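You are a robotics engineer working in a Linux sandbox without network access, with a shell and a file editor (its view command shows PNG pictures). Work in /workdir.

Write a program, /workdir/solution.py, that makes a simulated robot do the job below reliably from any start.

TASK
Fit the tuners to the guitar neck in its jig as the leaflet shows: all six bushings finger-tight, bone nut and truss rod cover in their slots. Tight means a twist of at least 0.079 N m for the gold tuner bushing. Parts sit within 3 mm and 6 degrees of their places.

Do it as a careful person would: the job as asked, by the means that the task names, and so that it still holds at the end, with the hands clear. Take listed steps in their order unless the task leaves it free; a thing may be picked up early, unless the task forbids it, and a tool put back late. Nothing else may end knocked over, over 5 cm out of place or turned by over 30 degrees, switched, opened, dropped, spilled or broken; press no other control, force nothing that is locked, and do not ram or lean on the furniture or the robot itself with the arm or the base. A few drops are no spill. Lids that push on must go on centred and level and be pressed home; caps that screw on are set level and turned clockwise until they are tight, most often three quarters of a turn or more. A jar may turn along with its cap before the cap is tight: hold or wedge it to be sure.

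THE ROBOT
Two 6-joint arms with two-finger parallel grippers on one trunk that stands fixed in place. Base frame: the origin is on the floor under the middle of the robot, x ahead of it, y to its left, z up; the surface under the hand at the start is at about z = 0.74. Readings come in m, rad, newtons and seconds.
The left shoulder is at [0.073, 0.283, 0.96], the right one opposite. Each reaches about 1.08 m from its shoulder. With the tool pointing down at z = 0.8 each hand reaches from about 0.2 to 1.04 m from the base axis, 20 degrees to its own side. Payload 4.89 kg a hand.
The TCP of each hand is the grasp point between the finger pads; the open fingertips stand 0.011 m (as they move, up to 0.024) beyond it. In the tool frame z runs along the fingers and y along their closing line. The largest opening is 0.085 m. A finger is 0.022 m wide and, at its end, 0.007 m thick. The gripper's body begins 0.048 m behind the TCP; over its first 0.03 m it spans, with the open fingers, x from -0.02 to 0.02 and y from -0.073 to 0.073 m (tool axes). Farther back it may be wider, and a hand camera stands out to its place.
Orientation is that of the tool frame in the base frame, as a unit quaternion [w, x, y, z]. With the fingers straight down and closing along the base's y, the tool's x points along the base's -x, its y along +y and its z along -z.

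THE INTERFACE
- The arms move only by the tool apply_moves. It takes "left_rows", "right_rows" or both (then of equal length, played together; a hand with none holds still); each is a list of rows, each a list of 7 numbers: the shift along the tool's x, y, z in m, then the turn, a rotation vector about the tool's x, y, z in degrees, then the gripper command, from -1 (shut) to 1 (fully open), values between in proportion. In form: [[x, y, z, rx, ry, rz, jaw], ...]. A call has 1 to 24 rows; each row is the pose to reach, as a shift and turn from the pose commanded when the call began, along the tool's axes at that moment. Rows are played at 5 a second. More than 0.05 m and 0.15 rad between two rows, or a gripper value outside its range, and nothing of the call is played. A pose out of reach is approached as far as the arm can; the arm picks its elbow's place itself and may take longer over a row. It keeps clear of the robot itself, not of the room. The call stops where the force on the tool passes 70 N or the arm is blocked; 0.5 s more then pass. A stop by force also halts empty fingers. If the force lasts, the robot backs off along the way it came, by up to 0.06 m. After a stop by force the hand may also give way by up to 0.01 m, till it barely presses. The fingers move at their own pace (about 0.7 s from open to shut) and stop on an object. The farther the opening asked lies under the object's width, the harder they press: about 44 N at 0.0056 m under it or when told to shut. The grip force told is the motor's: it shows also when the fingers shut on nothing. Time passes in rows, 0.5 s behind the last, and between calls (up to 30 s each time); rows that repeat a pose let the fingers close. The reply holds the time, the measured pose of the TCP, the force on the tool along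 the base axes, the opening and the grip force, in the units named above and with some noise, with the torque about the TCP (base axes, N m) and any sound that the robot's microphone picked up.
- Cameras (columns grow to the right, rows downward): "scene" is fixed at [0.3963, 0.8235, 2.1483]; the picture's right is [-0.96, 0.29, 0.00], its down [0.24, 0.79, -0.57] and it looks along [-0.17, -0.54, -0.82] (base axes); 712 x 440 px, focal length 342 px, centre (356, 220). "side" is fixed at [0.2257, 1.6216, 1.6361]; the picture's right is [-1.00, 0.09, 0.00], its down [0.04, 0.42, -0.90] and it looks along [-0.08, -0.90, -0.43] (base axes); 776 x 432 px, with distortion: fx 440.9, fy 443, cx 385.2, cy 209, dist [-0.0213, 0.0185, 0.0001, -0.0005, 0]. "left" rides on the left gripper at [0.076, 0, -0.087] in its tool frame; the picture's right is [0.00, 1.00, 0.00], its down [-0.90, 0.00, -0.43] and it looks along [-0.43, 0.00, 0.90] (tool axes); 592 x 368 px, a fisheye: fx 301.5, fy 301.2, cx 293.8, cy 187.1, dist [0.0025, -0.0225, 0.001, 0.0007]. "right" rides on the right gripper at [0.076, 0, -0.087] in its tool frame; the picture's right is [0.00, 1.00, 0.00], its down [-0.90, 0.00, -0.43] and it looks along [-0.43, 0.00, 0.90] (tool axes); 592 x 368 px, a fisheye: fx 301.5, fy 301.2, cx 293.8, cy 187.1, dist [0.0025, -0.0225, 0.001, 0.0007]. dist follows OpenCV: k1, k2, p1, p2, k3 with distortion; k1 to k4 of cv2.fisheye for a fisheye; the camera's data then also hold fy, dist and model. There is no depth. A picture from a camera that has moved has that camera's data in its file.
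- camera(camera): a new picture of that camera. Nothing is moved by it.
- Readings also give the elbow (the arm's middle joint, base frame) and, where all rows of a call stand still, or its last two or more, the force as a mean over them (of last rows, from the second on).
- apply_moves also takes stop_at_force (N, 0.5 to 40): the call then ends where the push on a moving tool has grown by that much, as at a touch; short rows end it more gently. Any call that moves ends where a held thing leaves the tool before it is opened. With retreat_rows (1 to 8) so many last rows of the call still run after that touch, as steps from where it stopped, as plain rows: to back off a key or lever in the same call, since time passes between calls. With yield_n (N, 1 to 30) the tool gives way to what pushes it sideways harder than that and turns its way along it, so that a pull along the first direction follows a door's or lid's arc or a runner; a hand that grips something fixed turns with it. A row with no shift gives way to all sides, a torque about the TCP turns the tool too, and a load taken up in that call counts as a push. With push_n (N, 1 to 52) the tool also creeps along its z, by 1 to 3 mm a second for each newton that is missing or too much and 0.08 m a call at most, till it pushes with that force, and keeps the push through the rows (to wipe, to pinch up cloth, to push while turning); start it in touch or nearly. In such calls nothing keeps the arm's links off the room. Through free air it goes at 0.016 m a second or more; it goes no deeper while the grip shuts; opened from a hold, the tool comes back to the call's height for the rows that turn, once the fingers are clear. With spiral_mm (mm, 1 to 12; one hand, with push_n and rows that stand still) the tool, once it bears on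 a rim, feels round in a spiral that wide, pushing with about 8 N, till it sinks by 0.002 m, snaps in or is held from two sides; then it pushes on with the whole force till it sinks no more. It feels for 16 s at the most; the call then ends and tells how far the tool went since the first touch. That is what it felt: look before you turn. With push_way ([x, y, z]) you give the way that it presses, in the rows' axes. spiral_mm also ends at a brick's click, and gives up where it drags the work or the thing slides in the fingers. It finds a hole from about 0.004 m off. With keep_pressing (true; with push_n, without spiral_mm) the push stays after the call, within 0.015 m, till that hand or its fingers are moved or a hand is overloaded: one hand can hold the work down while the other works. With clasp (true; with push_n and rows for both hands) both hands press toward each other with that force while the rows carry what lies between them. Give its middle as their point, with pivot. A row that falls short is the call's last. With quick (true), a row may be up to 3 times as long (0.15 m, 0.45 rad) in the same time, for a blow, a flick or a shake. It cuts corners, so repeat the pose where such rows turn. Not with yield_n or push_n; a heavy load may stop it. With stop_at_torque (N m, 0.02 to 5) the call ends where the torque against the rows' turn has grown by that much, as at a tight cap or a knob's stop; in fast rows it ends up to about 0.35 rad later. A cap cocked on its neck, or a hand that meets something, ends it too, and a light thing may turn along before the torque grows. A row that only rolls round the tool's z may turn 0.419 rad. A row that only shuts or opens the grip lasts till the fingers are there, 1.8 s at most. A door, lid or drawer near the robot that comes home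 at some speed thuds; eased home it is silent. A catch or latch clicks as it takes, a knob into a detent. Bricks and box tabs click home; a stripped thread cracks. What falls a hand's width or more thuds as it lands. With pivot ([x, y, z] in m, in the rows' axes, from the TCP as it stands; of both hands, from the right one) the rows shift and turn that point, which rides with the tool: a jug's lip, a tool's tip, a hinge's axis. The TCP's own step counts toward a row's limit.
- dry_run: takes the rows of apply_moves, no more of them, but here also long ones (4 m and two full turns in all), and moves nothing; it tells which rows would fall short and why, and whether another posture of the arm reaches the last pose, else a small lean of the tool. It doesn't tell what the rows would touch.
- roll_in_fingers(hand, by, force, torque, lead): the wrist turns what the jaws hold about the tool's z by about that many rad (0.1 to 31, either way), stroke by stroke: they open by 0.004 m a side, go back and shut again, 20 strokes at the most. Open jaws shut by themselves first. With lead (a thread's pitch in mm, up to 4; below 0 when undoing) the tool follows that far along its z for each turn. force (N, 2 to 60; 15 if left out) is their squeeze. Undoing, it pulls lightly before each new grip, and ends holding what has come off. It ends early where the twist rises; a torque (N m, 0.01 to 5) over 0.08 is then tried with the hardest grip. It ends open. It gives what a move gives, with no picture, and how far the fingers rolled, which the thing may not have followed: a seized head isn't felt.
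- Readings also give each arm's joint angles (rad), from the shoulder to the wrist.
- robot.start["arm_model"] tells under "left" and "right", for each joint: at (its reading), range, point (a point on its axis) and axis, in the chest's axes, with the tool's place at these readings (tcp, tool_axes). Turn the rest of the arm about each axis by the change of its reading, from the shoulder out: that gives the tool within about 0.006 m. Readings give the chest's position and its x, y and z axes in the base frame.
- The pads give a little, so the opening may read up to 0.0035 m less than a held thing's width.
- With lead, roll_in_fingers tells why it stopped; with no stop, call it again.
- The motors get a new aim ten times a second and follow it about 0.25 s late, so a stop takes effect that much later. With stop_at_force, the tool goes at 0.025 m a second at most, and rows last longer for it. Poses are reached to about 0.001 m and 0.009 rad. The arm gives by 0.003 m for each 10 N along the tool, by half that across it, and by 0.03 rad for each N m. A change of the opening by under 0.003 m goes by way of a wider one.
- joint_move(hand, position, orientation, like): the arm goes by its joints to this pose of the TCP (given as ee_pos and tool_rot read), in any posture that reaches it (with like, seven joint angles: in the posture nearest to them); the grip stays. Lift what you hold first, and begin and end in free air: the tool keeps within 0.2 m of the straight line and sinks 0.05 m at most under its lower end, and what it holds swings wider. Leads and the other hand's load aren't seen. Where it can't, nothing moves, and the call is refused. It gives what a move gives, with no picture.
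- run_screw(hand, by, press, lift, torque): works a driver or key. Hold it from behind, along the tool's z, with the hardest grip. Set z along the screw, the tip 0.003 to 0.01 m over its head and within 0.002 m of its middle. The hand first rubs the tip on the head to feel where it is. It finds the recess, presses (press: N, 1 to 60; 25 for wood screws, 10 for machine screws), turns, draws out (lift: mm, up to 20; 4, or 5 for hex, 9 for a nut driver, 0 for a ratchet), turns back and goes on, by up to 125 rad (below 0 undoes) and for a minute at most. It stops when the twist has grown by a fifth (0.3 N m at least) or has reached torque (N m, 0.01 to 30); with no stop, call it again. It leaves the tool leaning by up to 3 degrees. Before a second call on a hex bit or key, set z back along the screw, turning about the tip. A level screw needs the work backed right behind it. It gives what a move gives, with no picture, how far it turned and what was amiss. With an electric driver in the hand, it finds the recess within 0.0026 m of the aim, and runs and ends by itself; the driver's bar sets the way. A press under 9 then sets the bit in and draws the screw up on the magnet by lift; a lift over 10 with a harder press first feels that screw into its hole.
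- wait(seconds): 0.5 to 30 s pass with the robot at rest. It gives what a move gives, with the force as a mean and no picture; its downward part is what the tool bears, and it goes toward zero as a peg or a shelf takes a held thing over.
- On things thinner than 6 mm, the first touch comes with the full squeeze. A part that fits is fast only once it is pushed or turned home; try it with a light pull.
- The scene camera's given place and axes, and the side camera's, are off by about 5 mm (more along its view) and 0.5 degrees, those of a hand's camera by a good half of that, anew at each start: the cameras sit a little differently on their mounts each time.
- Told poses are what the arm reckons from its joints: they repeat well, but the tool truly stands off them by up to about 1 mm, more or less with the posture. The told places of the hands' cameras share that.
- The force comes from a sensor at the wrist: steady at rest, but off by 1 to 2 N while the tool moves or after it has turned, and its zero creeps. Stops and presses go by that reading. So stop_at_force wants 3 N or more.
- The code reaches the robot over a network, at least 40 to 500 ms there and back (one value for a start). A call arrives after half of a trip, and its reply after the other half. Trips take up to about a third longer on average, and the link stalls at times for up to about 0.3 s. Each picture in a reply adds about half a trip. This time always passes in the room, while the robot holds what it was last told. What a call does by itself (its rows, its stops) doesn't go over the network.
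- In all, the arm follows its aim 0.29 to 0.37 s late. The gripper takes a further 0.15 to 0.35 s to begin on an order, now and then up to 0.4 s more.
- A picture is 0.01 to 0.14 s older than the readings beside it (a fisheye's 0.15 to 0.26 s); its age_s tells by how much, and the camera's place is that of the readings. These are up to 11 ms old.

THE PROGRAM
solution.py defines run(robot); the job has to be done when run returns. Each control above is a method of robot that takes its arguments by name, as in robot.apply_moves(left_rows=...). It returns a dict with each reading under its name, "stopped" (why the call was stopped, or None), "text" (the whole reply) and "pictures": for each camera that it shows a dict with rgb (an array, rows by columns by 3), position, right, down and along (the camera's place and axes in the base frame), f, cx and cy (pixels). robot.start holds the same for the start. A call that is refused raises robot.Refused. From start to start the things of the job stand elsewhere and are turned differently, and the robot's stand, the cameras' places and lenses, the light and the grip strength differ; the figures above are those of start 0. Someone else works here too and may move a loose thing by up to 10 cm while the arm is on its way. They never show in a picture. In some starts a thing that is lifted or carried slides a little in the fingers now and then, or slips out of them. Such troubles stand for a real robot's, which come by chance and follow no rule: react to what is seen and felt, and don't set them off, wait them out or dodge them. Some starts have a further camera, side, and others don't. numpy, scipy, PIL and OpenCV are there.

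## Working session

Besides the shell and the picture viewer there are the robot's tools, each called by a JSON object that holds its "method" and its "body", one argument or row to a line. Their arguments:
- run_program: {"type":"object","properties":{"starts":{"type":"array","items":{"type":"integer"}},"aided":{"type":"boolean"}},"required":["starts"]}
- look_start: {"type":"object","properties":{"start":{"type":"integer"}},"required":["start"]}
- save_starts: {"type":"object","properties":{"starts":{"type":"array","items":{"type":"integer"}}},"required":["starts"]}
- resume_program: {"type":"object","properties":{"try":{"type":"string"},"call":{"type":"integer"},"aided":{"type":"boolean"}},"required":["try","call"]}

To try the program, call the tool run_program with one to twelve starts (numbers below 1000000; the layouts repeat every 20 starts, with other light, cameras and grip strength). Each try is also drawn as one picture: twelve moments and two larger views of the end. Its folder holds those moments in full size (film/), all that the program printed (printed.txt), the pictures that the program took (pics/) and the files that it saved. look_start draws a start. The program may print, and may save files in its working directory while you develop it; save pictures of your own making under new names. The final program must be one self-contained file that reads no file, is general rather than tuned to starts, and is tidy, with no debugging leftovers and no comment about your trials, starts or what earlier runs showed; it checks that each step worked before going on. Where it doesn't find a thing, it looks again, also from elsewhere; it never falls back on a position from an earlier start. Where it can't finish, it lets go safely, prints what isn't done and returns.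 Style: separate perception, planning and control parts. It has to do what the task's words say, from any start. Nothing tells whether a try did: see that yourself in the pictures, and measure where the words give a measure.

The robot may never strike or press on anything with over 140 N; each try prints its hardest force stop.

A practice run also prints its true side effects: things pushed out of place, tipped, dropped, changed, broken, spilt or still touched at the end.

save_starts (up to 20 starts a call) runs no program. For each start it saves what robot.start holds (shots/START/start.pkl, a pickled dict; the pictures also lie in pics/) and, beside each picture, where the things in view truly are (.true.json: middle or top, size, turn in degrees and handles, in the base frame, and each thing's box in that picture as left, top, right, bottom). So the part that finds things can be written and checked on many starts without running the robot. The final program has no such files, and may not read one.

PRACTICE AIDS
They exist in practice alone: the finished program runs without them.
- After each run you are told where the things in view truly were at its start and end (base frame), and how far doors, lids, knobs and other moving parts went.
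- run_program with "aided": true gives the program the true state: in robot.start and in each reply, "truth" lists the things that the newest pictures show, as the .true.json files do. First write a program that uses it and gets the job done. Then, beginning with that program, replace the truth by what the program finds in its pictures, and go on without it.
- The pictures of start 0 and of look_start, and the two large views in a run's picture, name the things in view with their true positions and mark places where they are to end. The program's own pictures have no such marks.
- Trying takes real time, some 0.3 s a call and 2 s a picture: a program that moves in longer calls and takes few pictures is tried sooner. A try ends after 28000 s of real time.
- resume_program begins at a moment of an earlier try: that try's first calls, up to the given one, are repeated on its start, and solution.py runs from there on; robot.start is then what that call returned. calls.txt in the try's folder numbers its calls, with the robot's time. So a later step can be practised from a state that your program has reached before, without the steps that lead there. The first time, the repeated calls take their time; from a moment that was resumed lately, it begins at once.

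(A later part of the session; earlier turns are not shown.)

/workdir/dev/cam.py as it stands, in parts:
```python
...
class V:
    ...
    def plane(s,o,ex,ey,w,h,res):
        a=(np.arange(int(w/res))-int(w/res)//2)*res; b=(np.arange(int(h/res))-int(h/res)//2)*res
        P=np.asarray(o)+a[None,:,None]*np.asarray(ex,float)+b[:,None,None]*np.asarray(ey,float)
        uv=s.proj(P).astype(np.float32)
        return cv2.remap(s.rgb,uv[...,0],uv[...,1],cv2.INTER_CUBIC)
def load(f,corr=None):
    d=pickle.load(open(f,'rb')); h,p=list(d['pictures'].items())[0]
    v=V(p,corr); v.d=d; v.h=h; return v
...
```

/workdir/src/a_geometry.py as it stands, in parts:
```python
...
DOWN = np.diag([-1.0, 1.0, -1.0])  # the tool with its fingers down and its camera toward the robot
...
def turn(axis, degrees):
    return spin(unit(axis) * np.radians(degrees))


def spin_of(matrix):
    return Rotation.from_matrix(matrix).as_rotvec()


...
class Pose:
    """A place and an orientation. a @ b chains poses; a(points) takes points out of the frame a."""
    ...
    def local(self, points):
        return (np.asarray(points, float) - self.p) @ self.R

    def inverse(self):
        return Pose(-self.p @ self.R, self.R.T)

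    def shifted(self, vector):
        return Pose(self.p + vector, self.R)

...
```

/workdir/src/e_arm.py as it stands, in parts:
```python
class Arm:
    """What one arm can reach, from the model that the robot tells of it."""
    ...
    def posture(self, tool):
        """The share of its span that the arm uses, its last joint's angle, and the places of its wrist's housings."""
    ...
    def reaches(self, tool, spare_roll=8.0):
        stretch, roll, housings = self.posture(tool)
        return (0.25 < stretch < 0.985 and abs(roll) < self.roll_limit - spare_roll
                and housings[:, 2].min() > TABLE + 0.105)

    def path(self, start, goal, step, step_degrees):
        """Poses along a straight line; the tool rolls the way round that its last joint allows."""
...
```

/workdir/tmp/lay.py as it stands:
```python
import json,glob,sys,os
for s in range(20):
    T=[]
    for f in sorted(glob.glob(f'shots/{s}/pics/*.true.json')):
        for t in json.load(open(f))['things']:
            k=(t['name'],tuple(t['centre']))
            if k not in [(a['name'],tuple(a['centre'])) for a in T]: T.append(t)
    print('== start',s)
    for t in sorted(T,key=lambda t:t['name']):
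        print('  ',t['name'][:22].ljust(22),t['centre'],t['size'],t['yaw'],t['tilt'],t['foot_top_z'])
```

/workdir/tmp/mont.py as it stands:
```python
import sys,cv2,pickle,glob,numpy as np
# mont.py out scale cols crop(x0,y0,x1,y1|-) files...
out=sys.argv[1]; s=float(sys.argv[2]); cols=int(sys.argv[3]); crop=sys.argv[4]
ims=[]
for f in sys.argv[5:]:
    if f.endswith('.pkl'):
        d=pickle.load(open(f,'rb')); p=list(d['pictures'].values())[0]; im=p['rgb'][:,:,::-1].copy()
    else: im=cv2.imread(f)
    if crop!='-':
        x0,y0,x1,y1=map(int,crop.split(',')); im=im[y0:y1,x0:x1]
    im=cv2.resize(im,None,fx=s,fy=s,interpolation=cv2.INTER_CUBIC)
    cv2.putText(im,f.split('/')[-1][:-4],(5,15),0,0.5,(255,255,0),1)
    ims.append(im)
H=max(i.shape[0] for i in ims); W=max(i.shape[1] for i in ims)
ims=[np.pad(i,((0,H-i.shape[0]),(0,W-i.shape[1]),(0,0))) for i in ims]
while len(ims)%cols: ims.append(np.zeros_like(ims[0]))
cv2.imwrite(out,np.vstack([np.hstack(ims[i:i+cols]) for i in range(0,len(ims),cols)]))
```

```bash
cd /workdir; python - <<'E'
import pickle,glob
for f in ['runs/004_start0/shot_001_block_a.pkl','runs/006_start0/shot_011_in_t.pkl']:
    d=pickle.load(open(f,'rb')); print(list(d)); print(d['text'][:300])
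print(d['truth'][:3])
for s in range(20):
    d=pickle.load(open(f'shots/{s}/start.pkl','rb')); print(s,d['chest position'],d['left_ee_pos'],d['right_ee_pos'],d['left_tool_rot'],d['right_tool_rot'])
E
cat runs/006_start0/printed.txt | tail -30 | cut -c1-250; head -30 runs/006_start0/calls.txt | cut -c1-200; python tmp/lay.py | grep -E "start|jig|maple|red|nut"
```

```text
['stopped', 'text', 'taken', 'truth', 'pictures']
taken
['stopped', 'text', 'time', 'left_ee_pos', 'left_tool_rot', 'left_wrist_force', 'left_torque', 'left_opening', 'left_finger_force', 'left_joint angles', 'left_elbow', 'right_ee_pos', 'right_tool_rot', 'right_wrist_force', 'right_torque', 'right_opening', 'right_finger_force', 'right_joint angles', 'right_elbow', "left joints allow a turn about the tool's z of", 'chest position', 'chest axes', 'stopped in row 15 (left hand)', 'truth', 'pictures', 'taken']
taken
[{'name': 'maple guitar neck', 'centre': [0.624, -0.249, 0.776], 'size': [0.642, 0.075, 0.025], 'yaw': -92.0, 'tilt': 0, 'foot_top_z': [0.764, 0.789]}, {'name': 'tuner', 'centre': [0.835, -0.006, 0.789], 'size': [0.02, 0.048, 0.04], 'yaw': 90.0, 'tilt': 0, 'foot_top_z': [0.769, 0.809]}, {'name': 'tuner', 'centre': [0.809, 0.119, 0.77], 'size': [0.02, 0.048, 0.04], 'yaw': 60.0, 'tilt': 0, 'foot_top_z': [0.75, 0.79]}]
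0 [0.0001, -0.0001, 0.9599] [0.5351, 0.3306, 1.0116] [0.5724, -0.2025, 1.0257] [0.0, 0.0, 1.0, 0.0] [0.0, 0.0, 1.0, 0.0]
1 [-0.0, 0.0001, 0.9601] [0.6755, 0.3932, 1.0223] [0.5468, -0.122, 1.0915] [0.001, 0.0, 1.0, 0.0] [0.0, 0.001, 1.0, 0.0]
2 [-0.0002, -0.0, 0.9598] [0.5318, 0.1775, 1.0933] [0.5496, -0.2402, 1.0689] [0.0, 0.0, 1.0, 0.0] [0.0, 0.0, 1.0, 0.0]
3 [0.0, -0.0001, 0.96] [0.6677, 0.4481, 0.9972] [0.553, -0.0906, 1.0879] [0.0, 0.0, 1.0, 0.0] [0.001, 0.0, 1.0, 0.001]
4 [0.0, 0.0001, 0.96] [0.5697, 0.3514, 1.0685] [0.5447, -0.2418, 1.0505] [0.0, 0.0, 1.0, 0.0] [0.0, 0.0, 1.0, 0.0]
5 [-0.0, 0.0001, 0.9599] [0.5324, 0.1752, 0.9912] [0.6991, -0.3458, 1.0502] [0.0, 0.0, 1.0, 0.0] [0.001, -0.001, 1.0, -0.002]
6 [0.0003, 0.0001, 0.96] [0.5704, 0.327, 1.0904] [0.5532, -0.0924, 1.0779] [0.0, 0.0, 1.0, 0.0] [0.0, 0.0, 1.0, 0.0]
7 [-0.0001, 0.0001, 0.9599] [0.7198, 0.364, 1.0156] [0.6564, -0.2855, 1.0172] [0.0, 0.0, 1.0, 0.0] [0.0, -0.001, 1.0, 0.0]
8 [0.0, -0.0003, 0.96] [0.6154, 0.2524, 1.0887] [0.6333, -0.3776, 1.0481] [0.0, 0.0, 1.0, 0.0] [0.0, 0.0, 1.0, -0.001]
9 [-0.0001, 0.0001, 0.9601] [0.5816, 0.2535, 1.0698] [0.6972, -0.3793, 0.9891] [0.0, 0.0, 1.0, 0.0] [-0.001, -0.001, 1.0, 0.0]
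10 [-0.0001, -0.0, 0.9601] [0.6148, 0.315, 1.0214] [0.5538, -0.2193, 1.0258] [0.001, 0.0, 1.0, 0.0] [0.0, 0.0, 1.0, 0.001]
11 [0.0, 0.0001, 0.9601] [0.5361, 0.3965, 1.0104] [0.5414, -0.1441, 1.064] [0.0, 0.0, 1.0, 0.0] [0.0, 0.0, 1.0, 0.0]
12 [0.0, 0.0002, 0.9601] [0.5358, 0.166, 1.0238] [0.641, -0.2508, 1.0758] [0.0, 0.0, 1.0, -0.001] [0.0, 0.0, 1.0, 0.0]
13 [-0.0, 0.0, 0.9602] [0.519, 0.2123, 1.088] [0.6516, -0.1802, 0.9958] [0.0, 0.0, 1.0, 0.0] [0.0, 0.0, 1.0, 0.0]
14 [0.0002, -0.0, 0.9601] [0.6159, 0.3047, 1.0147] [0.5579, -0.22, 1.0891] [0.0, 0.0, 1.0, 0.0] [0.0, 0.001, 1.0, 0.0]
15 [0.0, -0.0001, 0.9598] [0.5944, 0.2083, 1.0734] [0.6321, -0.3292, 1.0665] [0.0, -0.001, 1.0, 0.0] [-0.001, 0.0, 1.0, 0.0]
16 [-0.0, 0.0, 0.9599] [0.5076, 0.2376, 1.0452] [0.6369, -0.186, 1.0277] [0.0, 0.0, 1.0, 0.0] [0.0, 0.0, 1.0, 0.0]
17 [-0.0001, 0.0001, 0.96] [0.5632, 0.2229, 1.0327] [0.5747, -0.3218, 1.0201] [0.0, 0.0, 1.0, 0.0] [0.001, 0.0, 1.0, 0.0]
18 [0.0002, 0.0001, 0.9598] [0.6379, 0.2008, 1.0686] [0.6403, -0.2937, 1.0121] [0.0, 0.0, 1.0, 0.0] [0.0, 0.001, 1.0, 0.0]
19 [-0.0, 0.0001, 0.9601] [0.6123, 0.2868, 1.0639] [0.6226, -0.192, 1.0355] [0.001, 0.0, 1.0, -0.001] [0.0, 0.0, 1.0, 0.0]
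stopped stopped in row 14 (left hand): the force on the tool changed by as much as was asked; the commanded pose now lies on the row's line, as far along as the tool got
w 0.085 t 7.5 p [0.6599, 0.4097, 0.7506] q [0.0, 0.0, 1.0, -0.001] F [0.1, 0.5, 0.4] T [-0.05, 0.01, 0.0] open 0.085 ff 0.0 stopped in row 14 (left hand): the force on the tool changed by as much as was asked; the commanded pose now lies on the row's
pre t 11.0 p [0.6601, 0.41, 0.7722] q [0.0, 0.0, 1.0, 0.0] F [0.4, -0.1, -0.7] T [0.01, 0.05, -0.01] open 0.0605 ff 0.0 None
stopped stopped in row 9 (left hand): the force on the tool changed by as much as was asked; the commanded pose now lies on the row's line, as far along as the tool got
w 0.06 t 13.5 p [0.6602, 0.4101, 0.7586] q [0.0, 0.0, 1.0, -0.001] F [-0.4, 0.3, 1.4] T [-0.03, -0.06, 0.02] open 0.0605 ff 0.3 stopped in row 9 (left hand): the force on the tool changed by as much as was asked; the commanded pose now lies on the ro
pre t 16.8 p [0.6601, 0.4101, 0.7721] q [0.0, 0.0, 1.0, 0.0] F [-0.4, -0.1, -0.2] T [0.02, -0.06, 0.02] open 0.0406 ff 0.0 None
stopped stopped in row 7 (left hand): the force on the tool changed by as much as was asked; the commanded pose now lies on the row's line, as far along as the tool got
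w 0.04 t 19.1 p [0.6602, 0.4101, 0.7621] q [0.0, 0.0, 1.0, -0.001] F [-0.3, 0.0, 1.0] T [0.0, -0.03, -0.01] open 0.0406 ff 0.0 stopped in row 7 (left hand): the force on the tool changed by as much as was asked; the commanded pose now lies on the row
pre t 22.6 p [0.6603, 0.41, 0.772] q [0.0, 0.0, 1.0, 0.0] F [-0.2, 0.2, 0.1] T [-0.03, -0.01, -0.01] open 0.0285 ff 0.0 None
stopped stopped in row 7 (left hand): the force on the tool changed by as much as was asked; the commanded pose now lies on the row's line, as far along as the tool got
w 0.028 t 24.6 p [0.6602, 0.4098, 0.7637] q [0.0, 0.0, 1.0, 0.0] F [0.2, -0.2, 1.0] T [0.05, 0.0, -0.01] open 0.0285 ff 0.0 stopped in row 7 (left hand): the force on the tool changed by as much as was asked; the commanded pose now lies on the row's 
pre t 27.7 p [0.6592, 0.4102, 0.772] q [0.001, 0.0, 1.0, 0.0] F [0.2, -0.4, -0.2] T [0.06, 0.02, -0.02] open 0.0203 ff 0.1 None
stopped stopped in row 7 (left hand): the force on the tool changed by as much as was asked; the commanded pose now lies on the row's line, as far along as the tool got
w 0.02 t 29.9 p [0.6592, 0.41, 0.7641] q [0.0, 0.0, 1.0, 0.0] F [0.2, 0.2, 1.2] T [-0.03, 0.01, 0.0] open 0.0203 ff 0.0 stopped in row 7 (left hand): the force on the tool changed by as much as was asked; the commanded pose now lies on the row's line
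pre t 33.1 p [0.6601, 0.41, 0.7722] q [0.001, 0.0, 1.0, 0.0] F [-0.3, 0.1, 0.1] T [0.0, -0.03, 0.01] open 0.0125 ff 0.0 None
stopped stopped in row 6 (left hand): the force on the tool changed by as much as was asked; the commanded pose now lies on the row's line, as far along as the tool got
w 0.012 t 35.1 p [0.66, 0.4098, 0.7644] q [0.0, 0.0, 1.0, 0.0] F [0.0, 0.2, 1.2] T [-0.05, -0.02, 0.0] open 0.0125 ff 0.0 stopped in row 6 (left hand): the force on the tool changed by as much as was asked; the commanded pose now lies on the row's li
pre t 38.4 p [0.66, 0.41, 0.7714] q [0.001, 0.0, 1.0, 0.0] F [-0.1, 0.4, -0.2] T [-0.06, -0.02, 0.0] open 0.0 ff 31.4 None
stopped stopped in row 6 (left hand): the force on the tool changed by as much as was asked; the commanded pose now lies on the row's line, as far along as the tool got
w 0.0 t 40.5 p [0.6603, 0.4102, 0.7637] q [0.0, 0.0, 1.0, 0.0] F [-0.3, -0.2, 1.4] T [0.03, -0.04, -0.01] open 0.0 ff 31.5 stopped in row 6 (left hand): the force on the tool changed by as much as was asked; the commanded pose now lies on the row's l
 t 70.4 p [0.632, 0.3165, 0.7701] q [-0.001, 0.383, 0.924, 0.0] F [0.2, -2.4, 1.4] T [0.33, -0.01, 0.0] open 0.0406 ff 0.0 None
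shut t 72.2 p [0.632, 0.3165, 0.7702] q [-0.001, 0.383, 0.924, 0.0] F [0.1, -2.4, 1.8] T [0.31, -0.01, 0.0] open 0.0199 ff 44.1 None
lift t 74.1 p [0.6314, 0.3165, 0.869] q [-0.001, 0.383, 0.924, 0.0] F [0.3, -2.9, 0.3] T [0.37, 0.02, -0.02] open 0.0199 ff 44.5 None
 t 78.6 p [0.8201, -0.0063, 0.8082] q [0.001, 0.0, 1.0, 0.0] F [0.2, -0.3, 0.6] T [0.04, 0.02, 0.0] open 0.0199 ff 44.2 None
stopped stopped in row 15 (left hand): the force on the tool changed by as much as was asked; the commanded pose now lies on the row's line, as far along as the tool got
down t 82.6 p [0.8206, -0.0064, 0.7989] q [0.001, 0.0, 1.0, 0.0] F [0.1, -0.2, 0.9] T [0.02, -0.03, 0.01] open 0.0199 ff 43.9 stopped in row 15 (left hand): the force on the tool changed by as much as was asked; the commanded pose now lies on the row
   >> stopped in row 15 (left hand): the force on the tool changed by as much as was asked; the commanded pose now lies on the row's line, as far along as the tool got
open t 84.5 p [0.8206, -0.0064, 0.7989] q [0.001, 0.0, 1.0, 0.0] F [0.0, -0.2, 0.0] T [0.03, 0.0, 0.0] open 0.0296 ff 0.0 None
[{'name': 'tuner', 'centre': [0.835, -0.006, 0.789], 'size': [0.02, 0.048, 0.04], 'yaw': 90.0, 'tilt': 0, 'foot_top_z': [0.769, 0.809]}, {'name': 'tuner', 'centre': [0.809, 0.119, 0.77], 'size': [0.02, 0.048, 0.04], 'yaw': 60.0, 'tilt': 0, 'foot_top_
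cover t 94.1 p [0.787, 0.3193, 0.7683] q [0.0, -0.483, 0.876, -0.001] F [-0.1, 3.0, -0.9] T [-0.36, 0.04, 0.01] open 0.0242 ff 43.5 None
1 2.0 s apply_moves
2 3.8 s apply_moves
3 4.0 s camera
4 7.5 s apply_moves
5 8.5 s apply_moves
6 11.0 s apply_moves
7 13.5 s apply_moves
8 14.5 s apply_moves
9 16.8 s apply_moves
10 16.9 s camera
11 19.1 s apply_moves
12 20.2 s apply_moves
13 22.6 s apply_moves
14 24.6 s apply_moves
15 25.6 s apply_moves
16 27.7 s apply_moves
17 27.8 s camera
18 29.9 s apply_moves
19 30.9 s apply_moves
20 33.1 s apply_moves
21 35.1 s apply_moves
22 36.1 s apply_moves
23 38.4 s apply_moves
24 38.5 s camera
25 40.5 s apply_moves
26 41.6 s apply_moves
27 43.5 s apply_moves
28 45.7 s apply_moves
29 46.7 s apply_moves
30 50.8 s apply_moves
== start 0
   maple guitar neck      [0.624, -0.249, 0.776] [0.642, 0.075, 0.025] -92.0 0 [0.764, 0.789]
   slotted bone nut       [0.614, 0.223, 0.758] [0.006, 0.043, 0.009] 0.0 0 [0.754, 0.763]
   tuner jig              [0.8, -0.262, 0.768] [0.67, 0.124, 0.056] -90.0 0 [0.74, 0.796]
== start 1
   maple guitar neck      [0.519, -0.209, 0.776] [0.642, 0.075, 0.025] -90.0 0 [0.764, 0.789]
   red tuner board        [0.65, 0.237, 0.749] [0.146, 0.32, 0.018] -90.0 0 [0.74, 0.758]
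   slotted bone nut       [0.514, 0.273, 0.758] [0.006, 0.043, 0.009] 0.0 0 [0.754, 0.763]
== start 2
   maple guitar neck      [0.493, -0.387, 0.776] [0.642, 0.075, 0.025] -91.0 0 [0.764, 0.789]
   slotted bone nut       [0.464, 0.173, 0.758] [0.006, 0.043, 0.009] 0.0 0 [0.754, 0.763]
   tuner jig              [0.65, -0.312, 0.768] [0.67, 0.124, 0.056] -90.0 0 [0.74, 0.796]
== start 3
   maple guitar neck      [0.662, -0.204, 0.776] [0.642, 0.075, 0.025] -92.0 0 [0.764, 0.789]
   red tuner board        [0.75, 0.237, 0.749] [0.146, 0.32, 0.018] -90.0 0 [0.74, 0.758]
   slotted bone nut       [0.614, 0.273, 0.758] [0.006, 0.043, 0.009] 0.0 0 [0.754, 0.763]
== start 4
   maple guitar neck      [0.563, -0.238, 0.776] [0.642, 0.075, 0.025] -89.0 0 [0.764, 0.789]
   slotted bone nut       [0.514, 0.323, 0.758] [0.006, 0.043, 0.009] 0.0 0 [0.754, 0.763]
== start 5
   maple guitar neck      [0.562, -0.33, 0.776] [0.642, 0.075, 0.025] -92.0 0 [0.764, 0.789]
   red tuner board        [0.65, 0.137, 0.749] [0.146, 0.32, 0.018] -90.0 0 [0.74, 0.758]
   slotted bone nut       [0.514, 0.173, 0.758] [0.006, 0.043, 0.009] 0.0 0 [0.754, 0.763]
== start 6
   maple guitar neck      [0.563, -0.214, 0.776] [0.642, 0.075, 0.025] -90.0 0 [0.764, 0.789]
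   slotted bone nut       [0.514, 0.323, 0.758] [0.006, 0.043, 0.009] 0.0 0 [0.754, 0.763]
== start 7
   maple guitar neck      [0.65, -0.265, 0.776] [0.642, 0.075, 0.025] -88.0 0 [0.764, 0.789]
   slotted bone nut       [0.614, 0.273, 0.758] [0.006, 0.043, 0.009] 0.0 0 [0.754, 0.763]
== start 8
   maple guitar neck      [0.568, -0.447, 0.776] [0.642, 0.075, 0.025] -90.0 0 [0.764, 0.789]
   slotted bone nut       [0.564, 0.123, 0.758] [0.006, 0.043, 0.009] 0.0 0 [0.754, 0.763]
   tuner jig              [0.75, -0.362, 0.768] [0.67, 0.124, 0.056] -90.0 0 [0.74, 0.796]
== start 9
   maple guitar neck      [0.517, -0.345, 0.776] [0.642, 0.075, 0.025] -91.0 0 [0.764, 0.789]
   slotted bone nut       [0.464, 0.173, 0.758] [0.006, 0.043, 0.009] 0.0 0 [0.754, 0.763]
   tuner jig              [0.65, -0.312, 0.768] [0.67, 0.124, 0.056] -90.0 0 [0.74, 0.796]
== start 10
   maple guitar neck      [0.504, -0.333, 0.776] [0.642, 0.075, 0.025] -92.0 0 [0.764, 0.789]
   slotted bone nut       [0.464, 0.223, 0.758] [0.006, 0.043, 0.009] 0.0 0 [0.754, 0.763]
   tuner jig              [0.65, -0.262, 0.768] [0.67, 0.124, 0.056] -90.0 0 [0.74, 0.796]
== start 11
   maple guitar neck      [0.525, -0.213, 0.776] [0.642, 0.075, 0.025] -90.0 0 [0.764, 0.789]
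   slotted bone nut       [0.514, 0.273, 0.758] [0.006, 0.043, 0.009] 0.0 0 [0.754, 0.763]
== start 12
   maple guitar neck      [0.654, -0.317, 0.776] [0.642, 0.075, 0.025] -92.0 0 [0.764, 0.789]
   slotted bone nut       [0.614, 0.173, 0.758] [0.006, 0.043, 0.009] 0.0 0 [0.754, 0.763]
== start 13
   maple guitar neck      [0.453, -0.219, 0.776] [0.642, 0.075, 0.025] -90.0 0 [0.764, 0.789]
   slotted bone nut       [0.414, 0.273, 0.758] [0.006, 0.043, 0.009] 0.0 0 [0.754, 0.763]
   tuner jig              [0.6, -0.212, 0.768] [0.67, 0.124, 0.056] -90.0 0 [0.74, 0.796]
== start 14
   maple guitar neck      [0.653, -0.326, 0.776] [0.642, 0.075, 0.025] -89.0 0 [0.764, 0.789]
   red tuner board        [0.75, 0.137, 0.749] [0.146, 0.32, 0.018] -90.0 0 [0.74, 0.758]
   slotted bone nut       [0.614, 0.173, 0.758] [0.006, 0.043, 0.009] 0.0 0 [0.754, 0.763]
== start 15
   maple guitar neck      [0.597, -0.367, 0.776] [0.642, 0.075, 0.025] -93.0 0 [0.764, 0.789]
   slotted bone nut       [0.564, 0.223, 0.758] [0.006, 0.043, 0.009] 0.0 0 [0.754, 0.763]
== start 16
   maple guitar neck      [0.535, -0.263, 0.776] [0.642, 0.075, 0.025] -91.0 0 [0.764, 0.789]
   slotted bone nut       [0.514, 0.223, 0.758] [0.006, 0.043, 0.009] 0.0 0 [0.754, 0.763]
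   tuner jig              [0.7, -0.262, 0.768] [0.67, 0.124, 0.056] -90.0 0 [0.74, 0.796]
== start 17
   maple guitar neck      [0.495, -0.398, 0.776] [0.642, 0.075, 0.025] -95.0 0 [0.764, 0.789]
   slotted bone nut       [0.464, 0.173, 0.758] [0.006, 0.043, 0.009] 0.0 0 [0.754, 0.763]
   tuner jig              [0.65, -0.312, 0.768] [0.67, 0.124, 0.056] -90.0 0 [0.74, 0.796]
== start 18
   maple guitar neck      [0.49, -0.256, 0.776] [0.642, 0.075, 0.025] -90.0 0 [0.764, 0.789]
   slotted bone nut       [0.464, 0.223, 0.758] [0.006, 0.043, 0.009] 0.0 0 [0.754, 0.763]
   tuner jig              [0.65, -0.262, 0.768] [0.67, 0.124, 0.056] -90.0 0 [0.74, 0.796]
== start 19
   maple guitar neck      [0.555, -0.196, 0.776] [0.642, 0.075, 0.025] -89.0 0 [0.764, 0.789]
   slotted bone nut       [0.509, 0.27, 0.758] [0.006, 0.043, 0.009] 1.0 0 [0.754, 0.763]
   tuner jig              [0.7, -0.212, 0.768] [0.67, 0.124, 0.056] -90.0 0 [0.74, 0.796]
```

```bash
cd /workdir; df -h . | tail -1; du -sh runs/*; ls runs/006_start0/pics | head; cat runs/006_start0/pics/$(ls runs/006_start0/pics | grep json | tail -1); python - <<'E'
import pickle,cv2,glob,numpy as np
d=pickle.load(open('runs/006_start0/shot_015_cover_under2.pkl','rb'))
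f=sorted(glob.glob('runs/006_start0/pics/*.png'))[-1]; print(f)
print(np.abs(cv2.imread(f)[:,:,::-1].astype(int)-d['pictures']['right']['rgb']).max())
E
python tmp/mont.py tmp/a.png 0.8 4 - shots/{0,1,2,3,4,5,6,7,8,9,10,11,12,13,14,15}/pics/000_left.png
```

```text
/dev/vda        252G  1.7G   80G   2% /
1.7M	runs/002_start1
11M	runs/003_start0
34M	runs/004_start0
28M	runs/005_start0
27M	runs/005_start2
27M	runs/005_start7
21M	runs/006_start0
000_left.json
000_left.png
000_right.json
000_right.png
000_scene.json
000_scene.png
000_side.json
000_side.png
003_left.json
003_left.png
{"position": [0.5988, -0.0772, 0.9411], "right": [-1.0, 0.0018, -0.0072], "down": [-0.0073, -0.0967, 0.9953], "along": [0.0011, 0.9953, 0.0967], "f": 301.5, "cx": 293.8, "cy": 187.1, "fy": 301.2, "dist": [0.0025, -0.0225, 0.001, 0.0007], "model": "fisheye", "age_s": 0.187}runs/006_start0/pics/080_right.png
0
```

View /workdir/tmp/a.png

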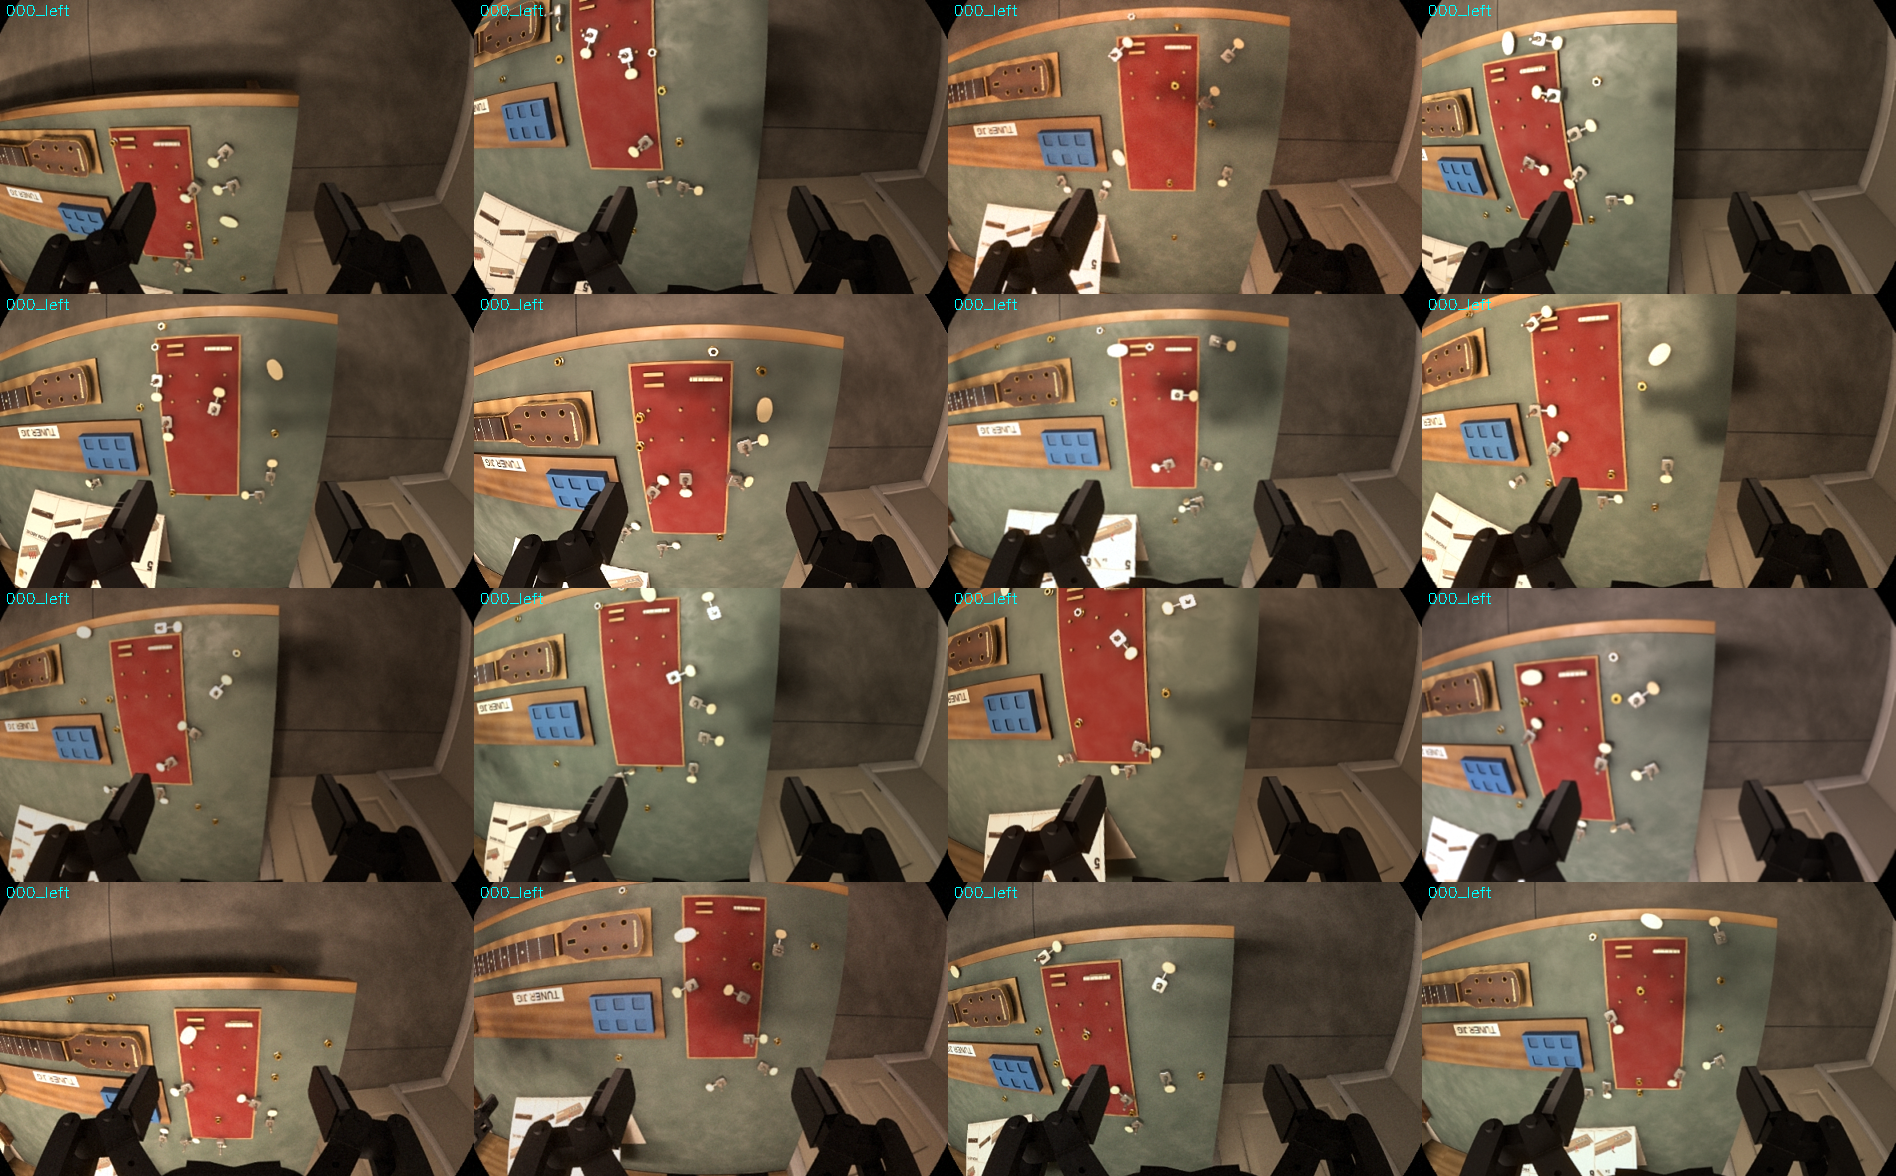

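```bash
cd /workdir && cat > src/c_view.py <<'E'


class View:
    """One picture of a hand camera, with the pose of the tool when it was taken."""

    def __init__(self, picture, tool, opening, camera):
        self.rgb, self.tool, self.opening, self.camera = picture["rgb"], tool, opening, camera
        self.focal = np.array([picture["f"], picture["fy"]])
        self.centre = np.array([picture["cx"], picture["cy"]])
        self.dist = np.array(picture["dist"])

    @property
    def pose(self):
        return self.tool @ self.camera.mount

    def bend(self, angle):
        k, square = self.dist, angle * angle
        return 1 + square * (k[0] + square * (k[1] + square * (k[2] + square * k[3])))

    def project(self, points):
        q = self.pose.local(points)
        radius = np.hypot(q[..., 0], q[..., 1]) + 1e-12
        angle = np.arctan2(radius, q[..., 2])
        return q[..., :2] * (angle * self.bend(angle) / radius)[..., None] * self.focal + self.centre

    def rays(self, pixels):
        flat = (np.asarray(pixels, float) - self.centre) / self.focal
        radius = np.linalg.norm(flat, axis=-1) + 1e-12
        angle = radius
        for _ in range(6):
            angle = radius / self.bend(angle)
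        side = flat * (np.sin(angle) / radius)[..., None]
        return np.concatenate([side, np.cos(angle)[..., None]], -1) @ self.pose.R.T

    def hit(self, pixels, height):
        """Where the rays of pixels meet a level plane."""
        rays, eye = self.rays(pixels), self.pose.p
        return eye + rays * ((height - eye[2]) / np.minimum(rays[..., 2], -1e-3))[..., None]


class Camera:
    """Where a hand's camera sits on its tool."""

    def __init__(self, picture, tool):
        axes = Rotation.from_matrix(np.column_stack([picture[key] for key in ("right", "down", "along")]))
        self.mount = tool.inverse() @ Pose(picture["position"], axes.as_matrix())
E
cat > src/g_hand.py <<'E'


class Hand:
    """Moves one arm and its gripper, and takes pictures with its camera."""

    def __init__(self, robot, side, readings):
        self.robot, self.side, self.readings = robot, side, readings
        self.arm = Arm(robot.start, side)
        self.camera = Camera(robot.start["pictures"][side], self.pose)
        self.width = WIDEST if self.read("finger_force") < 5 else 0.0

    def read(self, name):
        return self.readings[f"{self.side}_{name}"]

    @property
    def pose(self):
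        w, x, y, z = self.read("tool_rot")
        return Pose(self.read("ee_pos"), Rotation.from_quat([x, y, z, w]).as_matrix())

    def call(self, control, **arguments):
        reply = getattr(self.robot, control)(**arguments)
        self.readings.update(reply)
        return reply

    def play(self, poses, **options):
        """Plays poses as rows, in as many calls as they need. Returns why it was stopped, or None."""
        poses = list(poses)
        while poses:
            back, rows = self.pose.inverse(), []
            while poses and len(rows) < 24:
                step = back @ poses[0]
                twist = np.degrees(spin_of(step.R))
                if rows and np.linalg.norm(twist) > 170:
                    break
                rows.append([*step.p.tolist(), *twist.tolist(), float(2 * self.width / WIDEST - 1)])
                poses.pop(0)
            stopped = self.call("apply_moves", **{f"{self.side}_rows": rows}, **options)["stopped"]
            if stopped:
                return stopped
        return None

    def go(self, *goals, step=0.04, step_degrees=7.5, rest=1):
        """Moves in straight lines through the goals."""
        poses, start = [], self.pose
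        for goal in goals:
            poses += self.arm.path(start, goal, step, step_degrees) + [goal] * (goal is not goals[-1])
            start = goal
        return self.play(poses + [start] * rest, quick=bool(step > 0.045 or step_degrees > 8))

    def travel(self, goal, height, rest=2):
        """Goes up to a height that is free, across, and down to the goal."""
        here = self.pose
        top = max(height, min(here.p[2], goal.p[2]))
        stops = [pose.shifted(Z * (top - pose.p[2])) for pose in (here, goal) if pose.p[2] < top - 0.005]
        return self.go(*stops, goal, step=0.06, step_degrees=16, rest=rest)

    def look(self):
        picture = self.robot.camera(camera=self.side)["pictures"][self.side]
        return View(picture, self.pose, self.read("opening"), self.camera)
E
cat > dev/rec.py <<'E'

import pickle, time as _time
class Rec:
    """development only: records what each picture was taken with"""
    def __init__(s,robot):
        s._r=robot; s.start=robot.start; s.Refused=robot.Refused; s.last=dict(robot.start); s.log=[]; s.tag=''; s.truth=robot.start.get('truth'); s.n=0
    def __getattr__(s,name):
        f=getattr(s._r,name)
        def g(**kw):
            r=f(**kw); s.n+=1
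            if name=='camera':
                d={k:v for k,v in s.last.items() if k not in('pictures','arm_model','text','truth')}
                d.update(side=kw['camera'],tag=s.tag,truth=r.get('truth'),call=s.n,pic={k:v for k,v in r['pictures'][kw['camera']].items() if k!='rgb'})
                s.truth=r.get('truth'); s.log.append(d); pickle.dump(s.log,open('log.pkl','wb'))
            elif name!='dry_run':
                s.last=r
                if 'out of reach' in r['text'] or 'short' in r['text']: print('REACH',s.n,[l for l in r['text'].split('\n') if 'reach' in l or 'short' in l])
            return r
        return g
E
cat > dev/d1.py <<'E'

TABLE=0.74; WIDEST=0.085
def tool_for(hand,target,dist,R,off=25.5):
    d=R@np.array([-np.sin(np.radians(off)),0,np.cos(np.radians(off))])
    return Pose(np.array(target)-d*dist-R@hand.camera.mount.p,R)
def run(robot):
    robot=Rec(robot); rd=dict(robot.start); L,Rr=Hand(robot,'left',rd),Hand(robot,'right',rd)
    T={}
    def note():
        for t in robot.truth or []: T[(t['name'],tuple(np.round(t['centre'],2)))]=t
    def shot(h,tag):
        robot.tag=tag; h.look(); note()
    note()
    park={'left':Pose([0.42,0.55,1.0],DOWN),'right':Pose([0.42,-0.55,1.0],DOWN)}
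    def calib(h):
        n=[t for t in T.values() if 'maple' in t['name']][0]; a=np.radians(n['yaw']+180)
        c=np.array([*(np.array(n['centre'][:2])+0.25*np.array([np.cos(a),np.sin(a)])),0.778])
        for R,off,dist in ((turn(Z,-90)@DOWN,15,0.16),(turn(X,22)@DOWN,20,0.17),(turn(Y,28)@DOWN,25,0.17),(turn(Y,-15)@DOWN,20,0.17),(turn(Z,90)@DOWN,15,0.16)):
            g=tool_for(h,c,dist,R,off)
            if not h.arm.reaches(g): print('no reach calib',h.side,h.arm.posture(g)[:2]); continue
            h.travel(g,0.84); shot(h,'calib')
    def blockviews(h):
        j=[t for t in T.values() if 'jig' in t['name']]
        nut=[t for t in T.values() if 'nut' in t['name']][0]
        c=np.array(j[0]['centre'])+[0,0.256,0.005] if j else np.array([nut['centre'][0]+0.186,nut['centre'][1]-0.229,0.773])
        for R,off,dist in ((DOWN,10,0.16),(turn(Z,-90 if h.side=='left' else 90)@DOWN,10,0.16)):
            g=tool_for(h,c,dist,R,off)
            if not h.arm.reaches(g): print('no reach block',h.side,h.arm.posture(g)[:2]); continue
            h.travel(g,0.84); shot(h,'block')
    L.travel(park['left'],0.95)
    for x in (0.46,0.62,0.78):
        Rr.travel(Pose([x,-0.1,0.98],DOWN),0.95); shot(Rr,'survey')
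    blockviews(Rr); calib(Rr); Rr.travel(park['right'],0.95)
    for x in (0.46,0.62,0.78,0.90):
        g=Pose([x,0.26,0.98],DOWN)
        if L.arm.reaches(g): L.travel(g,0.95); shot(L,'survey')
    blockviews(L); calib(L)
    parts=[t for t in T.values() if t['name']=='tuner' or any(k in t['name'] for k in('bushing','nut','cover'))]
    print(len(parts))
    while parts:
        t=min(parts,key=lambda t:np.linalg.norm(np.array(t['centre'])-L.pose.p)); parts.remove(t); c=np.array(t['centre'])
        h=L
        def first(cands):
            for g in cands:
                if h.arm.reaches(g): return g
        def top(yaw,tilt=0):
            R=turn(Y,-tilt)@turn(Z,yaw)@DOWN; return tool_for(h,c,0.92-c[2],R,8)
        g=first([top(y,tl) for tl in(0,15) for y in (0,-45,45,-90,90)])
        if g is None: print('no reach',t); continue
        h.travel(g,0.84); shot(h,'top %s %.3f %.3f'%(t['name'].split()[-1],*c[:2]))
        if t['name']=='tuner' and t['tilt']<45: ys=[t['yaw']-90,t['yaw']+90]
        elif 'bushing' in t['name']: ys=[t['yaw']+60*k for k in range(6)]
        else: ys=[t['yaw'],t['yaw']+180]
        ys=sorted([(y+180)%360-180 for y in ys],key=abs)
        def pre(yaw,tilt):
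            R=turn(Y,-tilt)@turn(Z,yaw)@DOWN; return Pose(c-R[:,2]*0.08,R)
        g=first([pre(y,tl) for tl in(0,15) for y in ys])
        if g is None: print('no reach pre',t); continue
        h.width=0.04; h.travel(g,0.82); shot(h,'pre %s %.3f %.3f'%(t['name'].split()[-1],*c[:2])); h.width=0.085
    print('time',rd['time'])
E
cat src/a_geometry.py src/c_view.py src/e_arm.py src/g_hand.py dev/rec.py dev/d1.py > solution.py
```

```text
(no output)
```

{"method": "run_program", "body": {
  "starts": [20],
  "aided": true
}}

```text
start 20: the program ran to its end; ended at 141 s after 101 calls; force stops 0; side effects: none; picture: runs/007_start20/film.png
truly, at the start (base frame, m): maple guitar neck middle [0.624, -0.249, 0.776], turned -92.0 degrees; tuner middle [0.641, 0.307, 0.76], turned 45.0 degrees; tuner middle [0.809, 0.119, 0.77], turned 60.0 degrees; tuner middle [0.708, 0.253, 0.77], turned 52.0 degrees; tuner middle [0.867, 0.233, 0.77], turned -90.0 degrees; tuner middle [0.702, 0.316, 0.76], turned 24.0 degrees; tuner middle [0.941, 0.206, 0.76], turned 135.0 degrees; slotted bone nut middle [0.614, 0.223, 0.758], turned 0.0 degrees; cream truss rod cover middle [0.787, 0.319, 0.745], turned 58.0 degrees; gold tuner bushing middle [0.613, 0.124, 0.755], turned -104.0 degrees; gold tuner bushing middle [0.793, 0.241, 0.755], turned 19.0 degrees; gold tuner bushing middle [0.847, 0.289, 0.745], turned -61.0 degrees; gold tuner bushing middle [0.923, 0.14, 0.747], turned 5.0 degrees; neck board middle [0.624, -0.255, 0.752], turned -92.0 degrees; tuner jig middle [0.8, -0.262, 0.768], turned -90.0 degrees; red tuner board middle [0.75, 0.187, 0.749], turned -90.0 degrees
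truly, at the end (base frame, m): maple guitar neck middle [0.624, -0.249, 0.776], turned -92.0 degrees; tuner middle [0.641, 0.307, 0.76], turned 45.0 degrees; tuner middle [0.809, 0.119, 0.77], turned 60.0 degrees; tuner middle [0.708, 0.253, 0.77], turned 52.0 degrees; tuner middle [0.867, 0.233, 0.77], turned -90.0 degrees; tuner middle [0.702, 0.316, 0.76], turned 24.0 degrees; tuner middle [0.941, 0.206, 0.76], turned 135.0 degrees; slotted bone nut middle [0.614, 0.223, 0.758], turned 0.0 degrees; cream truss rod cover middle [0.787, 0.319, 0.745], turned 58.0 degrees; gold tuner bushing middle [0.99, 0.352, 0.745], turned -146.0 degrees; gold tuner bushing middle [0.613, 0.124, 0.755], turned -104.0 degrees; gold tuner bushing middle [0.793, 0.241, 0.755], turned 19.0 degrees; gold tuner bushing middle [0.847, 0.289, 0.745], turned -61.0 degrees; gold tuner bushing middle [0.923, 0.14, 0.747], turned 5.0 degrees; gold tuner bushing middle [0.911, 0.083, 0.745], turned 106.0 degrees; red tuner board middle [0.75, 0.187, 0.749], turned -90.0 degrees
14
time 140.6
```

```bash
cd /workdir; ls runs/007_start20/pics | grep png | tr '\n' ' '; python tmp/mont.py tmp/a.png 0.8 4 - $(ls runs/007_start20/pics/*.png | grep -v 000_ | head -20)
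```

```text
000_left.png 000_right.png 000_scene.png 000_side.png 003_right.png 006_right.png 008_right.png 010_right.png 013_right.png 017_right.png 019_right.png 022_right.png 024_right.png 027_right.png 031_left.png 033_left.png 035_left.png 038_left.png 040_left.png 043_left.png 045_left.png 048_left.png 050_left.png 052_left.png 055_left.png 057_left.png 060_left.png 062_left.png 065_left.png 067_left.png 069_left.png 072_left.png 075_left.png 077_left.png 080_left.png 082_left.png 084_left.png 087_left.png 089_left.png 092_left.png 095_left.png 097_left.png 100_left.png 102_left.png 105_left.png 107_left.png 109_left.png 112_left.png 114_left.png 116_left.png 119_left.png 121_left.png 123_left.png 
```

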